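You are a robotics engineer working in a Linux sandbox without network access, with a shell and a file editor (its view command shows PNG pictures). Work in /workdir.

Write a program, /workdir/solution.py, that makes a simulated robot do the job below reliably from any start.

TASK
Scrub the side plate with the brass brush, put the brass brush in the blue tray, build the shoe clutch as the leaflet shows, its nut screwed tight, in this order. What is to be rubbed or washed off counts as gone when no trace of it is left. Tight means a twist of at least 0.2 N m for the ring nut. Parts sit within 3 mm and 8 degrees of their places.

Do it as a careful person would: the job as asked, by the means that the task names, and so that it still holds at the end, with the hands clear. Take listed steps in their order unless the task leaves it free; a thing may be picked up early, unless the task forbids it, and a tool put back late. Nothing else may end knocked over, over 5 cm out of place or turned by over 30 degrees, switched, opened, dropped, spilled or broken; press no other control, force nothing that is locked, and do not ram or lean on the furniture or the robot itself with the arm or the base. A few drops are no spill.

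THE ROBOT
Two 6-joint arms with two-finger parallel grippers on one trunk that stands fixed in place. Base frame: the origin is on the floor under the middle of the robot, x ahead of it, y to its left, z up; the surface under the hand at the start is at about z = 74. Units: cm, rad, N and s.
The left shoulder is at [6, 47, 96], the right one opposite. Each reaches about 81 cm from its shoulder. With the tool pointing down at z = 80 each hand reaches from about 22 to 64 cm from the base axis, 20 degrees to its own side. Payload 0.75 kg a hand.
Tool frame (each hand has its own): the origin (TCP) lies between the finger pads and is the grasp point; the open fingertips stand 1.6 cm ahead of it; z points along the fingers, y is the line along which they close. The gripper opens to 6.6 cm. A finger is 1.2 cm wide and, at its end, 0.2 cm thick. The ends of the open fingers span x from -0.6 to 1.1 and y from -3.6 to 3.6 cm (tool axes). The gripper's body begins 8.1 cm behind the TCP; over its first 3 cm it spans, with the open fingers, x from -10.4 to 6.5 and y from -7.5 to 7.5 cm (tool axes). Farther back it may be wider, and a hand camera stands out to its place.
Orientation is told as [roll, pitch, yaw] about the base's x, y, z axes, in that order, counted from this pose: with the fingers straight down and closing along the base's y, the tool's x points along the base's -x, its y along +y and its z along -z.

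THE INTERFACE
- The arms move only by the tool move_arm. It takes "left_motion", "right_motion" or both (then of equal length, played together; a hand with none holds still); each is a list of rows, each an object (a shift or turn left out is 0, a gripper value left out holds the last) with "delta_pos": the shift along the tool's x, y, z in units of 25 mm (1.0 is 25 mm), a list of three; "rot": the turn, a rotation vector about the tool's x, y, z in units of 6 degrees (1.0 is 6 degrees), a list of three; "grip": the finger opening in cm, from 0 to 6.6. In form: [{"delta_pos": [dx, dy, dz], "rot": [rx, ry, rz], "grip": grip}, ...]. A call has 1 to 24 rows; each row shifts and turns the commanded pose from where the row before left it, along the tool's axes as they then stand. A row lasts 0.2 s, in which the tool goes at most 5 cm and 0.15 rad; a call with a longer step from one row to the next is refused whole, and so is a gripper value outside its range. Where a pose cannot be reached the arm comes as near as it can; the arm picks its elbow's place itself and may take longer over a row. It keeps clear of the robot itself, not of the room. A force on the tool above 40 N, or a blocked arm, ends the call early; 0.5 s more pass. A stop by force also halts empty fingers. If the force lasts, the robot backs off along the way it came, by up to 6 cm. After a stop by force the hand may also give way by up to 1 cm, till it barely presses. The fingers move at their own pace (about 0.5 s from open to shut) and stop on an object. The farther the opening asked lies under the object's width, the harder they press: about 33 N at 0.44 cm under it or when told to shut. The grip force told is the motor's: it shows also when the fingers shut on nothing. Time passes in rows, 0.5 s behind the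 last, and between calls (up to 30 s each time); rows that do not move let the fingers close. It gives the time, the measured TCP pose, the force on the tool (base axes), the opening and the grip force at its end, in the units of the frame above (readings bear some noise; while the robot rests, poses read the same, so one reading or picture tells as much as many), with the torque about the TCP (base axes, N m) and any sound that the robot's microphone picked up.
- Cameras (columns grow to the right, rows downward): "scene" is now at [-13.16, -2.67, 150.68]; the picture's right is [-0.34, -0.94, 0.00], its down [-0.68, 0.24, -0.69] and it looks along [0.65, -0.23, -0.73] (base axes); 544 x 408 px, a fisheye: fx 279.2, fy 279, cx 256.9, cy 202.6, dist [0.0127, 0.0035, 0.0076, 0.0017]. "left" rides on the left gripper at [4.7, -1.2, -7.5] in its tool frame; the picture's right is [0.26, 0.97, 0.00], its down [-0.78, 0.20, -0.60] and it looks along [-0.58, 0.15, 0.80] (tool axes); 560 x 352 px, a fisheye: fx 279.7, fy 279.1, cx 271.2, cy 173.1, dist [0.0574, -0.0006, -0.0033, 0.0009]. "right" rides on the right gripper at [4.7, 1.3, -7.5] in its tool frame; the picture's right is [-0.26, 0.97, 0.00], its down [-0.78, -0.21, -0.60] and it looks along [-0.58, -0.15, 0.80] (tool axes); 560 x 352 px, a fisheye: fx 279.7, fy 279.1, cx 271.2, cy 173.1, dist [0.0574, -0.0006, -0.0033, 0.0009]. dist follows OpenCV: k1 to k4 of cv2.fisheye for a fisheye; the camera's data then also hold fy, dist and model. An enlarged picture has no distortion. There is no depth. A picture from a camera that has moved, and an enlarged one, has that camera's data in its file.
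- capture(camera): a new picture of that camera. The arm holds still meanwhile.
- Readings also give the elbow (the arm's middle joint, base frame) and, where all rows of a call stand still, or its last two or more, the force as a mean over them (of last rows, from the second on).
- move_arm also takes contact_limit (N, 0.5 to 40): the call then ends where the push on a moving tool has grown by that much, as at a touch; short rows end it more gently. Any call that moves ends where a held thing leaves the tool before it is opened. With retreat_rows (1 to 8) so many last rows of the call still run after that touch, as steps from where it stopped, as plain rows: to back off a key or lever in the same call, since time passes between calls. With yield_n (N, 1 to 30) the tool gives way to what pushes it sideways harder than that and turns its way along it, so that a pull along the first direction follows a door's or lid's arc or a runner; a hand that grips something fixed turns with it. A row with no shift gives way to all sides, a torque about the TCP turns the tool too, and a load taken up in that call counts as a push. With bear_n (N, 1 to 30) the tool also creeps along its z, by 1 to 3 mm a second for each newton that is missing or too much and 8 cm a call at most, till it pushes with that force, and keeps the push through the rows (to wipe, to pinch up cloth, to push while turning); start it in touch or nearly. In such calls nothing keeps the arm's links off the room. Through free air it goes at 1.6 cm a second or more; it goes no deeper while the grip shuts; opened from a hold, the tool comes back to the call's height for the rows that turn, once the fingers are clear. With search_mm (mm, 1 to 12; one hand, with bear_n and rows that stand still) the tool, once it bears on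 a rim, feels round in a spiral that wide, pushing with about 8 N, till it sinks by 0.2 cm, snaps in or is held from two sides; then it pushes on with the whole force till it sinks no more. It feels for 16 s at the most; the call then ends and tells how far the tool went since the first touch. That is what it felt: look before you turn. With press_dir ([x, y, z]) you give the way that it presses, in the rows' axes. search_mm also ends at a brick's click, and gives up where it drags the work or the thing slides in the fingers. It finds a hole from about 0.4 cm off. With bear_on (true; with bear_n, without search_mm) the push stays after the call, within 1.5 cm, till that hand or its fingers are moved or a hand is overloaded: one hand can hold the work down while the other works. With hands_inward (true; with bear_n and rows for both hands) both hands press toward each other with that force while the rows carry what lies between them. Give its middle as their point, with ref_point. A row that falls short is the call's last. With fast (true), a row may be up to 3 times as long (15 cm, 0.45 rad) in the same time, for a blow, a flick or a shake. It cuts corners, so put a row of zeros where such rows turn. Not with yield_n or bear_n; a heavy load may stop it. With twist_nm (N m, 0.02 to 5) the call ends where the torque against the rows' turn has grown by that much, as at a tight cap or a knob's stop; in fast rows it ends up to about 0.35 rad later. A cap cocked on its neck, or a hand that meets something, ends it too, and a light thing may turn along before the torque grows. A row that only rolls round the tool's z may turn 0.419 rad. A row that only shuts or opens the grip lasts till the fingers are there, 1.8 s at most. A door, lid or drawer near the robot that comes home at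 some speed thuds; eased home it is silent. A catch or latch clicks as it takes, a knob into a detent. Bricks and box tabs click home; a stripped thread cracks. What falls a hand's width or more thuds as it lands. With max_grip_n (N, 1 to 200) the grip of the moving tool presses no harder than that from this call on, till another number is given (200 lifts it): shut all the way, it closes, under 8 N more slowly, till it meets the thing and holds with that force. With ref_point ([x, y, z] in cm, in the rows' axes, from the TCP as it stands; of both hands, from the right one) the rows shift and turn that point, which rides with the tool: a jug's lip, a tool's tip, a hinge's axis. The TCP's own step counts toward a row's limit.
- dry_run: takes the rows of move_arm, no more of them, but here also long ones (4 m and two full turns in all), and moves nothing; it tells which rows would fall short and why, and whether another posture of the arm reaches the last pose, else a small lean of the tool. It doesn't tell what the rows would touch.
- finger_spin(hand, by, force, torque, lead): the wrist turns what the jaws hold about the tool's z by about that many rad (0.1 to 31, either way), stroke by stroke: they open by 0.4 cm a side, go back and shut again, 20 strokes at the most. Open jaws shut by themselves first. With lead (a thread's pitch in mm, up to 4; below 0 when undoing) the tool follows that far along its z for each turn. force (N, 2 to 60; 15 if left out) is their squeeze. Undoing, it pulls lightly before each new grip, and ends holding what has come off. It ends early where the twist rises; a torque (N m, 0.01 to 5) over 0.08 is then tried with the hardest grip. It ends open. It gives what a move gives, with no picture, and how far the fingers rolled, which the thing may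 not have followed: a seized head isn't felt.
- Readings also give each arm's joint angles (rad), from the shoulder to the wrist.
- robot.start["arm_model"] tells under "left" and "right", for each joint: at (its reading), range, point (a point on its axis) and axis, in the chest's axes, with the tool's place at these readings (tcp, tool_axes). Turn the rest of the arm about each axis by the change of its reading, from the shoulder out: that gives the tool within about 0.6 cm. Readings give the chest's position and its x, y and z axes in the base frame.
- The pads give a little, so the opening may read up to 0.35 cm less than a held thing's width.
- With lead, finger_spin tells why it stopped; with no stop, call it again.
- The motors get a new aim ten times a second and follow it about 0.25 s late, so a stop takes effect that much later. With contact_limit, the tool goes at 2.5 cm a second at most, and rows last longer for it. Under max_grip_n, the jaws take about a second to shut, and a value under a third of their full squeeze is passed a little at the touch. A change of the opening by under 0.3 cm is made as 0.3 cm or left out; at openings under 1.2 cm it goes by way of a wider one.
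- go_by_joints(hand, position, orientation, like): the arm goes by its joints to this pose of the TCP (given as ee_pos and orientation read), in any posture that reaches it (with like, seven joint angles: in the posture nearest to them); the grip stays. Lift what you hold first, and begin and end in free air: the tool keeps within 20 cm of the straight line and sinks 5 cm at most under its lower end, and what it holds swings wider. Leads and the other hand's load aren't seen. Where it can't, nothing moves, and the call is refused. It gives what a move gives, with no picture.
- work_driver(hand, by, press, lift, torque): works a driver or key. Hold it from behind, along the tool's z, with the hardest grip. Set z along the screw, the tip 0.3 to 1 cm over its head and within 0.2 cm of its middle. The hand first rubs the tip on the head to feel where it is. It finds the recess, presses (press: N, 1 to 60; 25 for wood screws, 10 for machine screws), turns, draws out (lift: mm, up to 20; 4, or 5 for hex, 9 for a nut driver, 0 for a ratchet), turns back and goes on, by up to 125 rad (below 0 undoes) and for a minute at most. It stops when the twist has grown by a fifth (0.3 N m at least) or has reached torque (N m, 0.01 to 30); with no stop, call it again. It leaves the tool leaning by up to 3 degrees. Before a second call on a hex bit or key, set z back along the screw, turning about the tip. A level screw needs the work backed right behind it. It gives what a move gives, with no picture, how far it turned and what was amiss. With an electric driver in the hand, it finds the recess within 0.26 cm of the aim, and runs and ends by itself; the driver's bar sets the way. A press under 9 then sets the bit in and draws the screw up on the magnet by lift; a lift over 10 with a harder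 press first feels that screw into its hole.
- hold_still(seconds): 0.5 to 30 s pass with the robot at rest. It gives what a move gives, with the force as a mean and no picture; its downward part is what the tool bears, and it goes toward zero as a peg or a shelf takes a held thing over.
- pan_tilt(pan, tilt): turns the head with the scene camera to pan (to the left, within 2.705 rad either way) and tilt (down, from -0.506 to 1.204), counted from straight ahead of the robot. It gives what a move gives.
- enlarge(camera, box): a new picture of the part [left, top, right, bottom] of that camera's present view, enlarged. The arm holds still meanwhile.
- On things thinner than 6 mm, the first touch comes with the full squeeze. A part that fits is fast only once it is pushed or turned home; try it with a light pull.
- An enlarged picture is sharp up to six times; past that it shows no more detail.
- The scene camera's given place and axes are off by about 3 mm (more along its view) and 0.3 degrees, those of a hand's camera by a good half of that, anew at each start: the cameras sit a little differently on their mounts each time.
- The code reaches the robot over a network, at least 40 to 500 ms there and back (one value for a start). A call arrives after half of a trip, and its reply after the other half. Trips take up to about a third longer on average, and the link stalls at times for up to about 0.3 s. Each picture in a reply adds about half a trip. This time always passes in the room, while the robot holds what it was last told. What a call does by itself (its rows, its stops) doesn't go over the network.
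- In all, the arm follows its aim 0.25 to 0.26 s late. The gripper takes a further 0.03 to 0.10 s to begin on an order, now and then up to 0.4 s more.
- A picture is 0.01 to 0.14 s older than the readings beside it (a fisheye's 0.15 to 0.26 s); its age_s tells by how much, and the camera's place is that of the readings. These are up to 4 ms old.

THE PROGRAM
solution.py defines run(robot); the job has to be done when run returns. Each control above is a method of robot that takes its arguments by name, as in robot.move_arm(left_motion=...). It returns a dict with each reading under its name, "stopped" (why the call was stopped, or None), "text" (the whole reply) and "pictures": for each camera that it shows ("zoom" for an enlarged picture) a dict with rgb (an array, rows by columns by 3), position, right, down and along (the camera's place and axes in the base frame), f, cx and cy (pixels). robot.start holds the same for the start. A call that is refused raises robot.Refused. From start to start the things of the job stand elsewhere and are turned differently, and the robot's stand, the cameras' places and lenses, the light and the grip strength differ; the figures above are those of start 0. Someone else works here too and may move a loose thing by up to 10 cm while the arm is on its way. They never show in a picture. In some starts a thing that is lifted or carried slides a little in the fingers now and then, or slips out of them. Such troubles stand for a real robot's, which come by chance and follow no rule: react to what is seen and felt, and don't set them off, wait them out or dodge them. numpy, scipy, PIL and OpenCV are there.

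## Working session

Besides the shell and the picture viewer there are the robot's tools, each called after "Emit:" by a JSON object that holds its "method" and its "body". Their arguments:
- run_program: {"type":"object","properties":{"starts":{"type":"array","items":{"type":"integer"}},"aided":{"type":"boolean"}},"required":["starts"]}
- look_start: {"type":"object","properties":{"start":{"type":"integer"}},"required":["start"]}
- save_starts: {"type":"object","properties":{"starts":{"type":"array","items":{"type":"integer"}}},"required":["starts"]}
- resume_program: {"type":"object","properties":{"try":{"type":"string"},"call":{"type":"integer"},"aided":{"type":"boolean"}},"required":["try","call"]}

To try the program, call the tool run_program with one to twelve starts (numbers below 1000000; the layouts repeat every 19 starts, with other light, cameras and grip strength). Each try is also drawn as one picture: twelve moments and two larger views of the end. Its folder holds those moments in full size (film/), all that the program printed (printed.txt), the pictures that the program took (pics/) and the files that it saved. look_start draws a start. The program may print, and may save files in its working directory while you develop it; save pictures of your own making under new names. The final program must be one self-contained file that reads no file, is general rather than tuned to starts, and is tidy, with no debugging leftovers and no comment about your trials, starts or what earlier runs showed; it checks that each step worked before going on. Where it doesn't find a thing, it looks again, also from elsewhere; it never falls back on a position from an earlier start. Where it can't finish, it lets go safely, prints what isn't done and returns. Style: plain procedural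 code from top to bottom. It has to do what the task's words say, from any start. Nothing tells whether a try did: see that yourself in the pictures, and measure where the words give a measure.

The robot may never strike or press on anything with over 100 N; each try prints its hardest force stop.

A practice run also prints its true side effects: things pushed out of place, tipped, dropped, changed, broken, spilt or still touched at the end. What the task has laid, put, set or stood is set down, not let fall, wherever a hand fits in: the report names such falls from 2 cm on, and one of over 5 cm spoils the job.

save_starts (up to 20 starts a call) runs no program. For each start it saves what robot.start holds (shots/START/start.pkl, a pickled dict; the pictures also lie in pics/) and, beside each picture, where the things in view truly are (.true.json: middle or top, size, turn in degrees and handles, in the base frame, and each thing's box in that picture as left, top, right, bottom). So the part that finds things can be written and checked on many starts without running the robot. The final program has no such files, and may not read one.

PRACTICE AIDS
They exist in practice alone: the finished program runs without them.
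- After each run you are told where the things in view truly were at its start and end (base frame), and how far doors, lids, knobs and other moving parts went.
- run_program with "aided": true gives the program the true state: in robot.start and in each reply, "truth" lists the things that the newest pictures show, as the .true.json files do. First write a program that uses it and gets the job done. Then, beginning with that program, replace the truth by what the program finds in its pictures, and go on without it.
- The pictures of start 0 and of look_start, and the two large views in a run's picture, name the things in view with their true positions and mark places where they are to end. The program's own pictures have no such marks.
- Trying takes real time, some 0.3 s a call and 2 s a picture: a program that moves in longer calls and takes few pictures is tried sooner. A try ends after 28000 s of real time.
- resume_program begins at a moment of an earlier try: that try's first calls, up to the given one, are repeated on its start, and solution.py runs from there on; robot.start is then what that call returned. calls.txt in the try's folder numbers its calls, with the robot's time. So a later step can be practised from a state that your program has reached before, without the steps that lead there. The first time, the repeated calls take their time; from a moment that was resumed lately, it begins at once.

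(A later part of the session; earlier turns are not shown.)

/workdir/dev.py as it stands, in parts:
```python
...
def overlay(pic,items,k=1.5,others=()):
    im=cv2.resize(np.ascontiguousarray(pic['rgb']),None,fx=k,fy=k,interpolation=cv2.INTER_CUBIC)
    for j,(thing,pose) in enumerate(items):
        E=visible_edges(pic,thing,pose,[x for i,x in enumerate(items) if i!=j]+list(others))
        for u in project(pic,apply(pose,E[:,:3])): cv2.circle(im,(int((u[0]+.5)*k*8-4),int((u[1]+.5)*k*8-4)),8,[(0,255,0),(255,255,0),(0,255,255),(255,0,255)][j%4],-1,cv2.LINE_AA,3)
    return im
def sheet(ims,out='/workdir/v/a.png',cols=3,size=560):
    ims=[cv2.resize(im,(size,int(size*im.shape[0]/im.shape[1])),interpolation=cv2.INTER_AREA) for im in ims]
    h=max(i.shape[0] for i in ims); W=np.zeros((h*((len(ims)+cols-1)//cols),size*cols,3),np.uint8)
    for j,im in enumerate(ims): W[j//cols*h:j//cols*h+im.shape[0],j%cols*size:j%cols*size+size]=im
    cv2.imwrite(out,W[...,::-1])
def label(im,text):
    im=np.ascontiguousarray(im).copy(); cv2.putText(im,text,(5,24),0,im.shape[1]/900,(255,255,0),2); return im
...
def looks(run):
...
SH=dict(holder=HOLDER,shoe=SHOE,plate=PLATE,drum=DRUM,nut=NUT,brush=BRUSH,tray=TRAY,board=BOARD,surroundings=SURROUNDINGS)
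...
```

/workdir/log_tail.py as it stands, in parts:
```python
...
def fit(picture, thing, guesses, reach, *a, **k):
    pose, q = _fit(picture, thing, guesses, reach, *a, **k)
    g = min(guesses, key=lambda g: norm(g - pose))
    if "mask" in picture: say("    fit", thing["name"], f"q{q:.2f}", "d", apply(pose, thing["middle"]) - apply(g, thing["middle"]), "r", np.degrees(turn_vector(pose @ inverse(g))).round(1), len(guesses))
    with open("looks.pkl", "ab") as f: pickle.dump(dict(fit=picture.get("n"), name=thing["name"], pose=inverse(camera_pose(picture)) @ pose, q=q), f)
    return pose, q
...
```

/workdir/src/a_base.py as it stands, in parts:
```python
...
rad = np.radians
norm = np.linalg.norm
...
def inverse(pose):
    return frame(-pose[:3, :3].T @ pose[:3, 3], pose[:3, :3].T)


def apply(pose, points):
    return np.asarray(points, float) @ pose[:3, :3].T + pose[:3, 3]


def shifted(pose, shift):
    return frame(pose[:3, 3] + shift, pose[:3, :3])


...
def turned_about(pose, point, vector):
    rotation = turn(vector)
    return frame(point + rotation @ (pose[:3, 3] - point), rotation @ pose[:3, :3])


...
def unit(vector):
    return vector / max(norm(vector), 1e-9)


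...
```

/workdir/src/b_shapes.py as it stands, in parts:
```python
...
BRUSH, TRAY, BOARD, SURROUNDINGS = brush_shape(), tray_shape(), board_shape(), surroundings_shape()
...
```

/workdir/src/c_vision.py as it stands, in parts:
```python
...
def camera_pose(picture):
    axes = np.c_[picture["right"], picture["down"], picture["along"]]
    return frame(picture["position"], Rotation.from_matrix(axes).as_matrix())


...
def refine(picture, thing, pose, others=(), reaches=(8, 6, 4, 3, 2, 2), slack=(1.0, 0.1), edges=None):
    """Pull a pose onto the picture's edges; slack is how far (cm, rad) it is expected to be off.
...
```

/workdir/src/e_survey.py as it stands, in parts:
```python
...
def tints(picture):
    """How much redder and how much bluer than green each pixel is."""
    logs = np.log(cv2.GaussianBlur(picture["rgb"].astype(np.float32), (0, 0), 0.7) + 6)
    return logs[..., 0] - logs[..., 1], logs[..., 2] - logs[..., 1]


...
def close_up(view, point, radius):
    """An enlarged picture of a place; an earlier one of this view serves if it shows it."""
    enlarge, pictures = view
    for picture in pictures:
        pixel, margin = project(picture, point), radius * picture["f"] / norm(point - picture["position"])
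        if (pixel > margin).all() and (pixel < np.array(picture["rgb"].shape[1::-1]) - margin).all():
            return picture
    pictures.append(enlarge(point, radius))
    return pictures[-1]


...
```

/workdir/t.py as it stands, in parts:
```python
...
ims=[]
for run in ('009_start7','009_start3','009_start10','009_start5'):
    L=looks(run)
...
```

View /workdir/v/a.png

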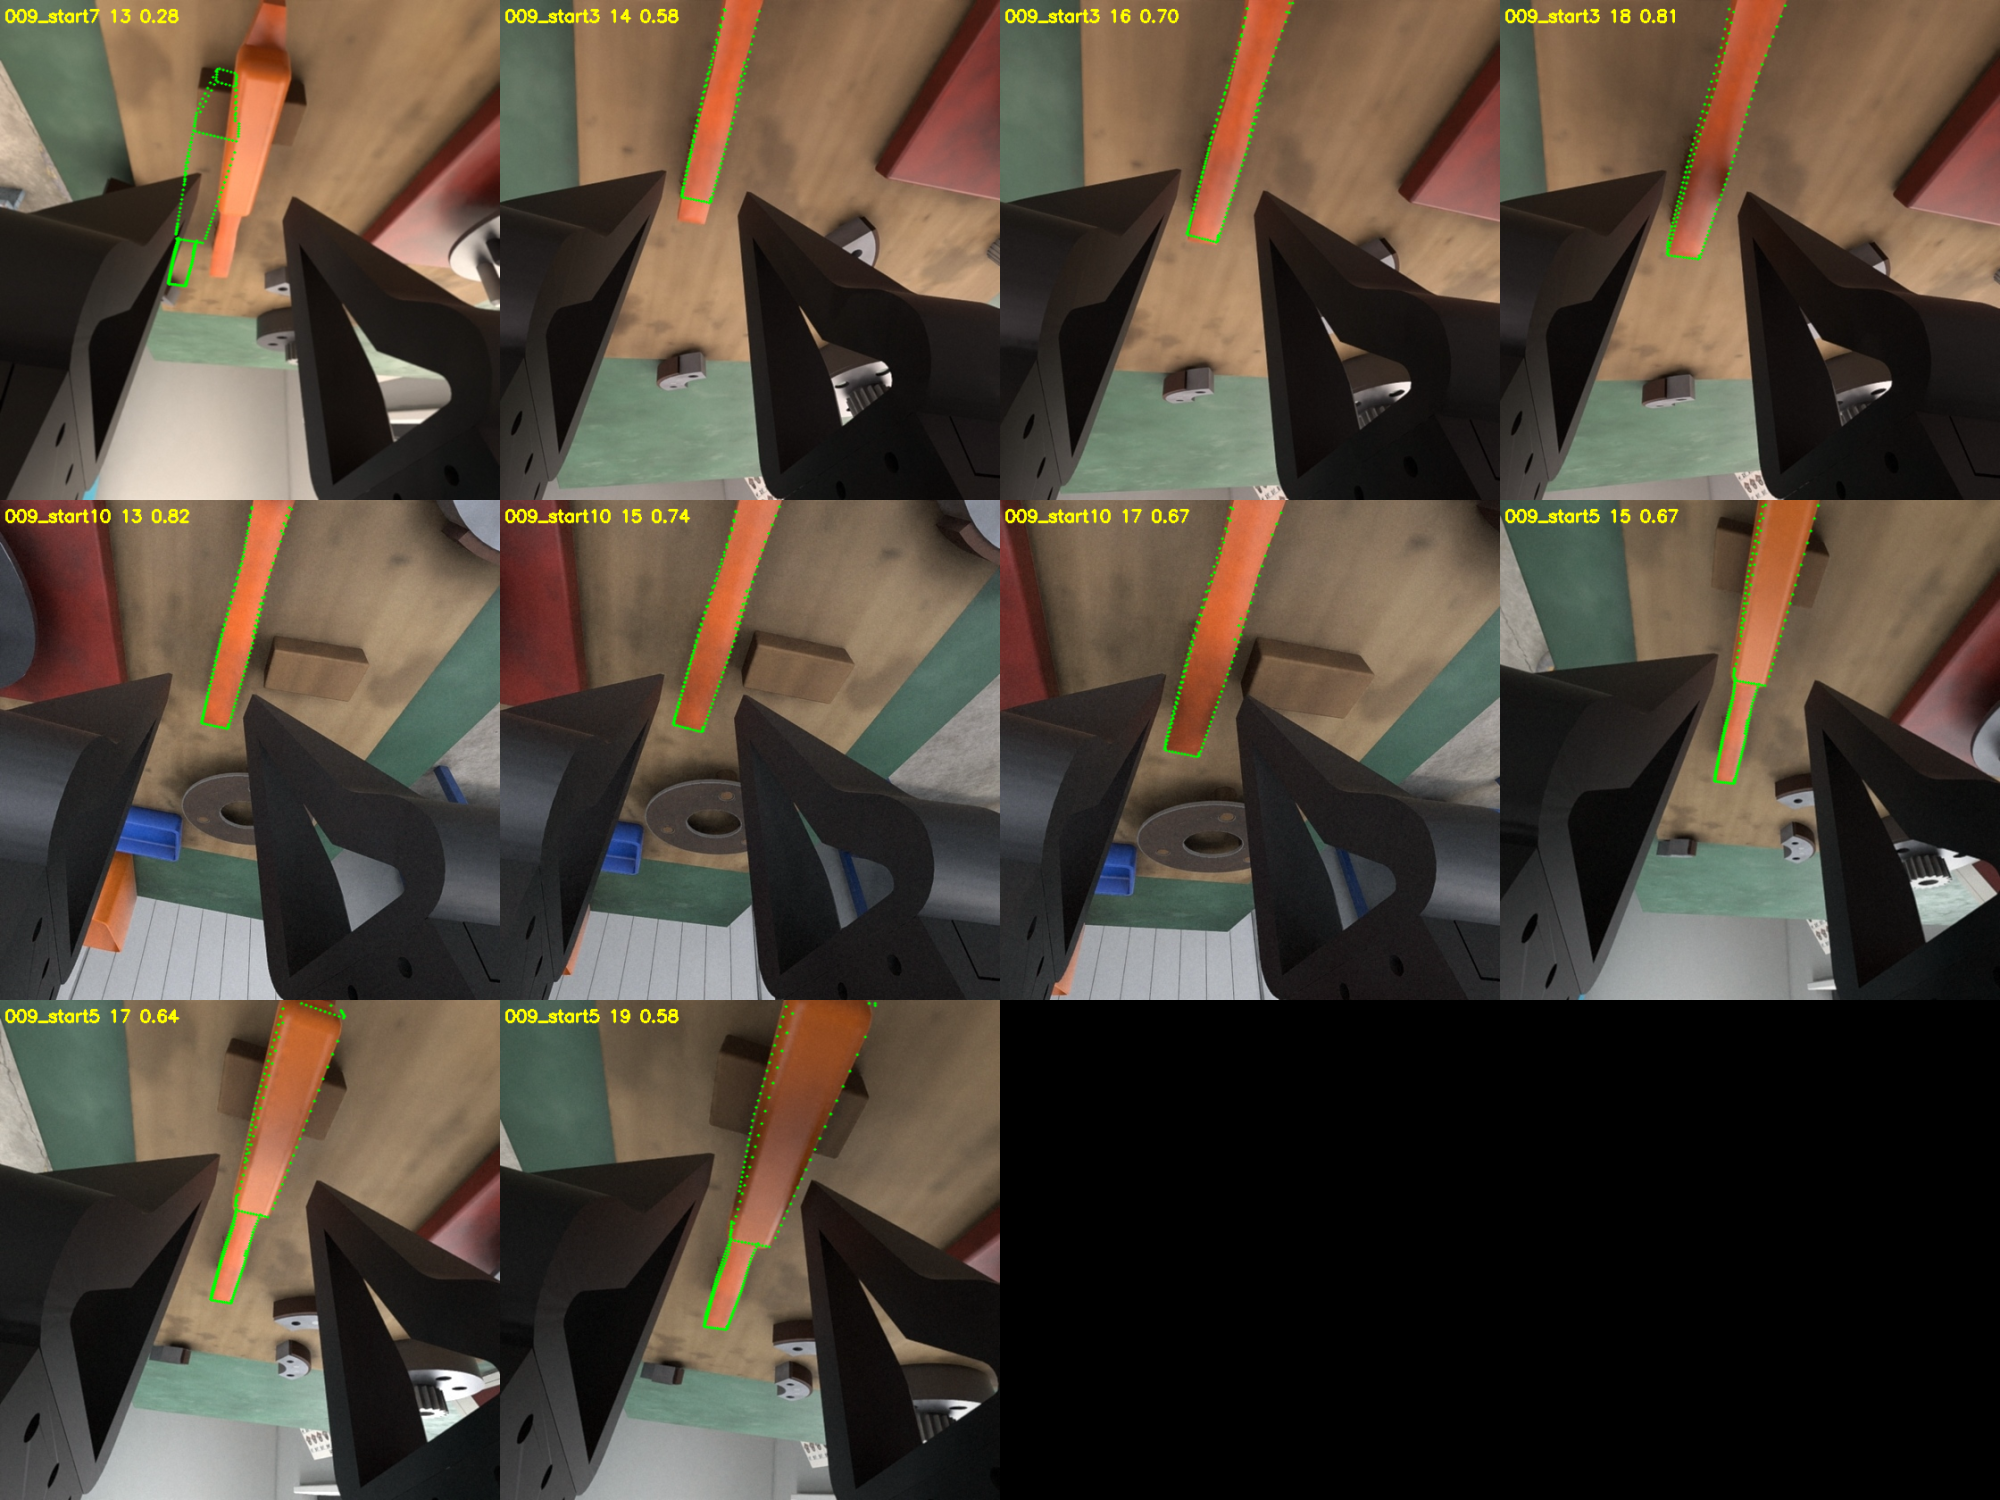

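```bash
cd /workdir && cat > t_see.py <<'E'
from dev import *
import dev
rng=np.random.default_rng(1)
def orange_only(picture):
    red,blue=tints(picture); m=np.clip((red-.32)/.16,0,1)*np.clip((-blue-.12)/.15,0,1)
    return dict({k:v for k,v in picture.items() if isinstance(k,str)},rgb=np.repeat((40+160*m)[...,None],3,2).astype(np.uint8))
def guesses(picture,thing,pose,reach,wide):
    middle=apply(pose,thing['middle']); sight=unit(middle-picture['position'])
    turns=[O]+([rad(7)*s*a for a in np.eye(3) for s in (-1,1)] if wide else [])
    return [shifted(turned_about(pose,middle,t),share*reach*sight) for t in turns for share in ((-.5,0,.5) if reach>1 else (0,))]
def A(p,thing,pose,o): return fit(p,thing,guesses(p,thing,pose,2.5,0),2.5,o)
def B(p,thing,pose,o):
    r=A(p,thing,pose,o)
    return r if r[1]>.6 else max(r,fit(p,thing,guesses(p,thing,pose,3.5,1),3.5,o,keep=6),key=lambda f:f[1])
def C(p,thing,pose,o):
    r=fit(orange_only(p),thing,guesses(p,thing,pose,2.5,1),3.5,o,keep=5)
    return refine(p,thing,r[0],o,(4,3,2,2),(.5,.05))
cases=[]
name=sys.argv[1]
for run in sorted(glob.glob('runs/00[89]*')):
    run=run[5:]
    try: L=looks(run)
    except Exception: continue
    k=0
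    for n,r in L.items():
        fs=[f for f in r['fits'] if f[0]==name]
        if r['camera']!='scene' and fs and 'state' in r and not any(a.get('holds') and a['holds'].startswith(name) for a in r['state']['arms'].values()):
            nm,p,q=max(fs,key=lambda f:f[2])
            if run=='009_start7' and name=='brush': p,q=C(r['pic'],BRUSH,r['state']['world']['brush'][1],()); print('start7',q); sheet([overlay(r['pic'],[(BRUSH,p)]),orange_only(r['pic'])['rgb']],cols=2)
            if q>.55 and k<int(sys.argv[2]): cases.append((run,n,r,p,q)); k+=1
for run,n,r,p,q in cases:
    pic=r['pic']; thing=SH[name]; res={}
    for t in range(8):
        g=turned_about(p,pic['position'],rng.normal(size=3)*rad(2.5)); g=shifted(turned_about(g,apply(g,thing['middle']),rng.normal(size=3)*rad(2.5)),rng.normal(size=3)*.6)
        for f in ((A,B,C) if name=='brush' else (A,B)):
            t0=time.time(); e,qq=f(pic,thing,g,()); tip=apply(inverse(p),apply(camera_pose(pic),(0,0,13))); pts=thing['skin'][norm(thing['skin']-tip,axis=1).argsort()[:8]].mean(0) if name=='brush' else thing['middle']
            res.setdefault(f.__name__,[]).append((norm(apply(e,pts)-apply(p,pts)),qq,time.time()-t0))
    print(run,n,f'{q:.2f}',*[f"{k}: "+' '.join(f'{d:.1f}'+('' if d<.6 else f'({qq:.2f})') for d,qq,_ in v)+f" t{np.mean([x[2] for x in v]):.1f} |" for k,v in res.items()])
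E
python3 t_see.py brush 3
```

```text
start7 0.6927393984919743
008_start3 14 0.63 A: 0.3 0.3 0.1 0.0 0.1 0.3 0.3 3.9(0.32) t0.1 | B: 0.3 0.3 0.1 0.0 0.1 0.3 0.3 0.1 t0.1 | C: 0.5 0.5 0.4 0.4 0.4 0.6(0.61) 0.4 0.7(0.66) t0.3 |
008_start3 16 0.66 A: 2.1(0.32) 0.1 1.9(0.32) 0.0 0.1 1.3(0.32) 0.1 0.0 t0.1 | B: 3.5(0.33) 0.1 0.0 0.0 0.1 3.7(0.40) 0.1 0.0 t0.2 | C: 0.1 1.7(0.52) 1.0(0.58) 1.6(0.50) 0.4 0.1 0.4 0.3 t0.3 |
009_start10 13 0.82 A: 0.0 0.1 0.1 3.3(0.43) 1.2(0.58) 0.1 1.3(0.57) 0.0 t0.1 | B: 0.0 0.1 0.1 0.4 0.2 0.1 0.0 0.0 t0.1 | C: 0.1 0.1 0.1 0.1 0.5 0.1 0.1 0.1 t0.2 |
009_start10 15 0.74 A: 0.1 3.8(0.50) 1.8(0.51) 4.1(0.53) 1.2(0.54) 0.0 1.7(0.55) 1.2(0.57) t0.0 | B: 0.1 0.1 0.1 0.5 0.0 0.0 0.2 0.0 t0.1 | C: 0.1 0.1 0.2 0.1 0.1 0.1 0.5 0.1 t0.2 |
009_start10 17 0.67 A: 0.1 2.3(0.31) 0.3 0.0 3.9(0.35) 2.5(0.44) 0.0 2.2(0.41) t0.1 | B: 0.1 2.3(0.31) 0.3 0.0 3.9(0.40) 2.5(0.46) 0.0 2.2(0.41) t0.1 | C: 0.1 0.1 0.1 0.1 1.6(0.42) 0.1 0.1 0.1 t0.2 |
009_start3 14 0.58 A: 1.4(0.67) 1.6(0.15) 3.9(0.47) 0.5 2.4(0.47) 0.1 0.7(0.46) 1.0(0.46) t0.0 | B: 1.4(0.67) 2.5(0.31) 4.4(0.54) 0.1 2.4(0.47) 1.5(0.67) 0.9(0.59) 2.3(0.47) t0.1 | C: 1.0(0.56) 1.9(0.22) 1.0(0.58) 1.0(0.59) 1.5(0.40) 1.0(0.55) 1.0(0.56) 0.6 t0.2 |
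009_start3 16 0.70 A: 0.0 0.3 2.1(0.51) 0.2 1.0(0.56) 1.8(0.50) 1.8(0.53) 3.7(0.26) t0.1 | B: 0.0 0.3 1.9(0.53) 0.2 1.0(0.56) 0.9(0.58) 1.0(0.54) 3.7(0.26) t0.1 | C: 0.3 0.3 1.4(0.51) 0.3 0.2 1.1(0.52) 0.3 1.1(0.50) t0.2 |
009_start3 18 0.81 A: 1.5(0.38) 0.0 3.0(0.24) 0.6(0.61) 0.1 0.6 0.1 2.3(0.51) t0.1 | B: 2.2(0.49) 0.0 2.2(0.41) 0.6(0.61) 0.1 0.6 0.1 0.1 t0.1 | C: 0.2 0.3 3.0(0.42) 2.1(0.18) 0.5 2.9(0.41) 0.2 0.7(0.48) t0.2 |
009_start5 15 0.67 A: 0.0 1.4(0.27) 1.6(0.40) 1.4(0.82) 1.3(0.83) 2.9(0.28) 0.9(0.62) 0.1 t0.1 | B: 0.0 3.4(0.31) 1.4(0.82) 1.4(0.82) 1.3(0.83) 0.5 0.9(0.62) 0.1 t0.1 | C: 0.7(0.62) 1.2(0.48) 0.5 0.5 0.5 0.5 1.4(0.82) 0.5 t0.2 |
009_start5 17 0.64 A: 0.1 0.1 0.5 0.0 3.0(0.38) 0.9(0.62) 1.0(0.60) 0.0 t0.1 | B: 0.1 0.0 1.5(0.59) 0.0 0.3 0.9(0.62) 1.0(0.60) 0.0 t0.2 | C: 0.5 0.3 0.4 0.3 0.3 0.3 1.2(0.79) 0.2 t0.3 |
009_start5 19 0.58 A: 1.9(0.39) 1.8(0.42) 2.0(0.35) 0.6 1.5(0.49) 3.0(0.35) 3.3(0.44) 1.3(0.42) t0.1 | B: 0.6(0.46) 1.1(0.47) 0.4 0.6 1.9(0.51) 1.0(0.55) 0.8(0.60) 1.4(0.51) t0.3 | C: 0.3 0.4 1.1(0.53) 1.1(0.52) 0.6(0.52) 0.9(0.49) 0.5 1.1(0.53) t0.3 |
009_start7 13 0.69 A: 0.6 2.3(0.40) 0.0 2.2(0.30) 0.4 0.0 0.1 2.3(0.23) t0.1 | B: 0.6 1.3(0.53) 0.0 2.5(0.35) 0.4 0.0 0.1 3.8(0.30) t0.2 | C: 1.1(0.56) 0.8(0.59) 0.4 1.2(0.52) 0.8(0.56) 0.0 0.7(0.60) 0.5 t0.3 |
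```

```bash
cd /workdir && for r in 009_start10 009_start5 009_start3; do echo $r; grep -E "hand|fit (brush|plate)" runs/$r/log.txt | cut -c1-120 | head -24; done; for r in 009_start8 009_start18 009_start6 009_start0; do echo $r; grep -A4 -E "\] take" runs/$r/log.txt | grep -E " hand |fit" | cut -c1-110; done
```

```text
009_start10
[13 16]     fit brush q0.82 d [-0.34  1.18  0.29] r [0.1 5.3 4.7] 3
[13 16]     hand l off [ 0.    0.   -0.29] twist [0. 0. 0.] band [ 6. 30. 16.  8. 12.  8.]
[15 18]     fit brush q0.74 d [ 0.13 -0.07  0.05] r [-0.1  2.9  0.1] 1
[15 18]     hand l off [ 0.    0.   -0.34] twist [0. 0. 0.] band [ 5. 32. 19.  8. 10.  8.]
[17 20]     fit brush q0.67 d [0.17 0.1  0.02] r [ 0.2 -0.1  0.3] 1
[17 20]     hand l off [ 0.    0.   -0.36] twist [0. 0. 0.] band [ 5. 32. 19.  8. 10.  8.]
[19 22]     fit brush q0.75 d [-0.03 -0.07 -0.04] r [-0.3 -0.5 -0.1] 1
[19 22]     hand l off [ 0.    0.   -0.32] twist [0. 0. 0.] band [ 5. 32. 19.  8. 10.  8.]
[21 24]     fit brush q0.75 d [ 0.01  0.02 -0.  ] r [-0.2 -0.1  0.1] 1
[21 24]     hand l off [ 0.    0.   -0.32] twist [0. 0. 0.] band [ 5. 32. 19.  8. 10.  8.]
[24 27]     fit brush q0.75 d [-0.06 -0.05  0.02] r [ 0.6  0.4 -0.7] 1
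[24 27]    -> take w 1.26 of 1.3 in hand d [ 0.16  0.02 -0.16] r [ 0.6  0.4 -0.7] cpu0.5
[27 38]     fit brush q0.79 d [-0.03 -0.01 -0.06] r [-0.5  0.7 -0. ] 1
[27 38]     fit plate q0.83 d [-0.81  1.08 -0.56] r [-1.1  3.3  1.5] 3
[27 38]     hand l off [ 0.48 -1.11  0.07] twist [ 1.1 -3.3 -1.5] band [ 5. 32. 16.  8.  9.  7.]
[29 40]     fit brush q0.78 d [-0.03 -0.01 -0.02] r [-0.3  0.3 -0.1] 1
[29 40]     fit plate q0.69 d [ 0.03 -0.11  0.18] r [ 1.4 -0.8  0.3] 1
[29 40]     hand l off [ 0.52 -0.9  -0.11] twist [-0.3 -2.5 -1.7] band [ 5. 32. 16.  8.  9.  7.]
[33 49]     fit brush q0.71 d [-0.05 -0.01  0.07] r [-4.1  0.1  0.2] 1
[33 49]     fit plate q0.69 d [-0.03  0.02  0.06] r [ 0.7 -0.3 -0.5] 1
[33 49]     hand l off [ 0.54 -0.92 -0.17] twist [-1.  -2.2 -1.2] band [ 5. 32. 16.  8.  9.  7.]
[36 53]     fit brush q0.70 d [-0.02  0.   -0.01] r [-1.2  0.2  0.1] 1
[36 53]     fit plate q0.78 d [-0.14 -0.05 -0.06] r [0.2 1.5 0.4] 1
[36 53]     hand l off [ 0.56 -0.82 -0.2 ] twist [-1.2 -3.7 -1.6] band [ 5. 28. 16.  8.  9.  7.]
009_start5
[15 15]     fit brush q0.67 d [-0.22  0.69 -0.06] r [-0.4  3.   1.4] 3
[15 15]     hand l off [0.   0.   0.06] twist [0. 0. 0.] band [ 6. 30. 16.  8. 12.  8.]
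[17 16]     fit brush q0.64 d [ 0.03 -0.01  0.05] r [0.2 1.3 0.3] 1
[17 16]     hand l off [0.   0.   0.01] twist [0. 0. 0.] band [ 5. 30. 16.  8. 12.  8.]
[19 18]     fit brush q0.58 d [0.04 0.03 0.05] r [ 0.3  1.6 -0. ] 1
[19 18]     hand l off [ 0.    0.   -0.04] twist [0. 0. 0.] band [ 5. 30. 16.  8. 12.  8.]
[22 21]     fit brush q0.62 d [ 0.05  0.01 -0.04] r [ 0.3  0.2 -0.3] 1
[22 21]    -> take w 1.52 of 1.6 in hand d [ 0.03 -0.   -0.03] r [ 0.3  0.2 -0.3] cpu0.4
[24 26]     fit brush q0.61 d [ 0.12 -0.04 -0.19] r [-0.4 -0.   0.2] 1
[30 34]     fit brush q0.84 d [ 0.06  0.06 -0.52] r [-1.7 -2.5  0.2] 3
[30 34]     hand l off [ 0.    0.   -0.76] twist [0. 0. 0.] band [ 4. 32. 15.  6. 10.  6.]
[32 35]     fit brush q0.73 d [-0.02  0.09 -0.25] r [-1.5 -0.2  0.3] 1
[32 35]     hand l off [ 0.    0.   -0.51] twist [0. 0. 0.] band [ 4. 27. 15.  7. 10.  5.]
[34 37]     fit brush q0.73 d [-0.06 -0.03 -0.19] r [-2.6 -0.4  0.3] 1
[34 37]     hand l off [ 0.    0.   -0.32] twist [0. 0. 0.] band [ 4. 27. 15.  7. 10.  5.]
[36 38]     fit brush q0.69 d [-0.04  0.05 -0.07] r [-2.5 -0.   0.4] 1
[36 38]     hand l off [ 0.    0.   -0.25] twist [0. 0. 0.] band [ 4. 27. 15.  7. 10.  5.]
[38 39]     fit brush q0.73 d [-0.1  -0.06 -0.1 ] r [-3.6 -0.8  0.4] 1
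[38 39]     hand l off [ 0.    0.   -0.15] twist [0. 0. 0.] band [ 4. 27. 15.  7. 10.  5.]
[41 42]     fit brush q0.70 d [ 0.05 -0.04  0.05] r [-3.2  0.3 -0.3] 1
[41 42]    -> take w 1.28 of 1.3 in hand d [-0.01  0.07  0.23] r [-3.2  0.3 -0.3] cpu0.5
[43 45]     fit brush q0.71 d [-0.01 -0.01 -0.05] r [-1.4  0.   0.3] 1
[43 45]     fit plate q0.78 d [ 0.3   0.23 -0.26] r [-0.4  1.1  1.3] 3
[43 45]     hand l off [-0.37 -0.2   0.06] twist [ 0.4 -1.1 -1.3] band [ 4. 24. 14.  7.  9.  5.]
009_start3
[14 13]     fit brush q0.58 d [-0.57  0.68  0.32] r [0.7 0.1 1.4] 3
[14 13]     hand l off [ 0.    0.   -0.32] twist [0. 0. 0.] band [ 6. 30. 16.  8. 12.  8.]
[16 14]     fit brush q0.70 d [ 0.02 -0.31  0.24] r [-1.7 -3.   0.8] 1
[16 14]     hand l off [ 0.    0.   -0.57] twist [0. 0. 0.] band [ 5. 30. 16.  7. 12.  7.]
[18 15]     fit brush q0.81 d [ 0.04 -0.74 -0.64] r [ 0.2  6.5 -0.1] 1
[18 15]     hand l off [0.   0.   0.07] twist [0. 0. 0.] band [ 5. 30. 16.  7. 12.  7.]
[20 16]     fit brush q0.57 d [0.06 0.12 0.12] r [-1.7  0.4 -0.5] 1
[20 16]     hand l off [ 0.    0.   -0.04] twist [0. 0. 0.] band [ 5. 30. 16.  7. 12.  7.]
[23 19]     fit brush q0.69 d [-0.2  -0.06 -0.03] r [ 1.  -0.8 -0.8] 1
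[23 19]    -> take w 1.22 of 1.3 in hand d [-0.2   0.01 -0.13] r [ 1.  -0.8 -0.8] cpu0.5
[24 22]   ! move_arm stopped in row 7 (left hand): the held thing left the tool; the commanded pose is now the measured 
009_start8
[14 14]     fit shoe q0.87 d [0.87 0.61 0.31] r [ 0.  -0.9  1.2] 3
[14 14]     hand r off [ 0.    0.   -0.31] twist [0. 0. 0.] band [ 6. 30. 16.  8. 12.  8.]
[46 48]     fit shoe q0.92 d [ 0.36 -0.49 -0.11] r [-0.4  0.2  0.3] 3
[46 48]     hand r off [-0.02 -0.67  0.05] twist [ 0.4  0.8 -0.2] band [ 6. 30. 15.  9. 11.  9.]
[65 76]     fit shoe q0.95 d [-0.73  0.59 -0.55] r [ 2.3 -2.7 -3.1] 3
[65 76]     hand l off [0.   0.   0.55] twist [0. 0. 0.] band [ 6. 30. 16.  8. 12.  8.]
[103 114]     fit shoe q0.86 d [-0.14 -0.28 -0.4 ] r [-0.8  1.7  0.9] 3
[103 114]     hand r off [-0.02 -0.67  0.48] twist [ 0.4  0.8 -0.2] band [ 6. 30. 12.  9. 10.  8.]
[119 138]     fit shoe q0.94 d [0.45 0.59 0.29] r [-0.8 -0.8 -1. ] 3
[119 138]     hand l off [ 0.81 -0.02  0.3 ] twist [-2.5  2.1  3. ] band [ 5. 32. 13.  7.  9.  7.]
[150 172]     fit plate q0.77 d [ 1.   -0.75  0.53] r [-2.1  0.5  1.2] 3
[150 172]     hand l off [ 0.76  0.33 -0.29] twist [-3.   1.9  3.7] band [ 4. 36. 13.  7. 10.  7.]
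[192 217]     fit drum q0.78 d [-0.53  0.5  -0.05] r [ 0.2  2.2 -0.2] 3
[192 217]     hand r off [-0.02 -0.67  0.42] twist [ 0.4  0.8 -0.2] band [ 6. 31. 12.  7.  8.  8.]
[240 265]     fit nut q0.74 d [ 0.64 -0.35 -0.05] r [-0.4  0.5  0. ] 3
[240 265]     hand l off [ 0.44  0.57 -0.32] twist [-2.2  2.6  4.1] band [ 4. 34. 13.  8. 10.  7.]
009_start18
[13 16]     fit shoe q0.91 d [ 0.63 -0.12 -0.38] r [ 2.1 -1.   0. ] 3
[13 16]     hand r off [ 0.    0.   -0.14] twist [0. 0. 0.] band [ 6. 30. 16.  8. 12.  8.]
[51 61]     fit shoe q0.93 d [ 0.52 -0.45 -0.16] r [-2.4 -0.4 -1.5] 3
[51 61]     hand r off [ 0.57 -0.43 -0.06] twist [-1.8 -0.1  0.8] band [ 5. 30. 17.  7. 11.  6.]
[68 91]     fit shoe q0.93 d [-0.35  0.49 -0.13] r [0.7 1.  1.9] 3
[68 91]     hand l off [0.   0.   0.13] twist [0. 0. 0.] band [ 6. 30. 16.  8. 12.  8.]
[104 131]     fit shoe q0.93 d [0.3  0.26 0.16] r [ 0.4 -0.8  0.3] 3
[104 131]     hand r off [ 0.57 -0.43 -0.18] twist [-1.8 -0.1  0.8] band [ 4. 29. 19.  6. 12.  6.]
[142 180]     fit plate q0.84 d [ 0.21 -0.01 -0.11] r [ 1.5  0.1 -1.1] 3
[142 180]     hand l off [0.41 0.15 0.16] twist [ 0.4 -0.8 -1.2] band [ 6. 32. 15.  6. 13.  9.]
009_start6
[14 14]     fit shoe q0.88 d [0.57 0.02 0.71] r [ 2.4 -0.4  0.7] 3
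[14 14]     hand r off [ 0.    0.   -0.71] twist [0. 0. 0.] band [ 6. 30. 16.  8. 12.  8.]
[50 47]     fit shoe q0.90 d [-0.49  0.22 -0.46] r [0.2 2.  0. ] 3
[50 47]     hand r off [-0.45  0.45  0.11] twist [-1.  -0.1 -1.1] band [ 6. 31. 13.  7.  9.  6.]
[66 71]     fit shoe q0.92 d [-0.61  0.16  0.44] r [-1.4  3.1 -0.3] 3
[66 71]     hand r off [-0.45  0.45  0.32] twist [-1.  -0.1 -1.1] band [ 5. 33. 13.  6.  8.  6.]
[100 107]     fit shoe q0.91 d [-0.21  1.02  0.4 ] r [2.6 0.1 0.9] 3
[100 107]     hand r off [-0.24  0.99 -0.14] twist [ 0.7 -1.8 -0.3] band [ 5. 32. 13.  7. 10.  8.]
[116 130]     fit shoe q0.42 d [0.42 0.42 2.  ] r [-4.   4.7 -1. ] 3
[116 130]     hand l off [ 0.    0.   -2.34] twist [0. 0. 0.] band [ 6. 30. 16.  8. 12.  8.]
[118 132] FAILED fit_shoe the shoe 3 is not where it was seen
009_start0
[15 19]     fit shoe q0.81 d [-0.11  0.49  0.01] r [ 0.9 -2.4  6.4] 3
[15 19]     hand r off [ 0.    0.   -0.01] twist [0. 0. 0.] band [ 6. 30. 16.  8. 12.  8.]
[51 58]     fit shoe q0.80 d [0.04 0.13 0.14] r [-0.2  0.3  0.3] 3
[51 58]     hand r off [-0.68  0.12 -0.13] twist [ 6.   1.4 -3.3] band [ 6. 31. 15.  7. 12.  8.]
```

```bash
cd /workdir && cat > t.py <<'E'
from dev import *
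L=looks('009_start8'); ims=[]
for n in (150,157,188,236):
    n=min((k for k in L if k>=n)); ims.append(label(L[n]['pic']['rgb'],str(n)))
for n in (189,237): ims.append(label(L[n]['pic']['rgb'],str(n)))
sheet(ims,cols=3,size=600)
E
python3 t.py
```

```text
(no output)
```

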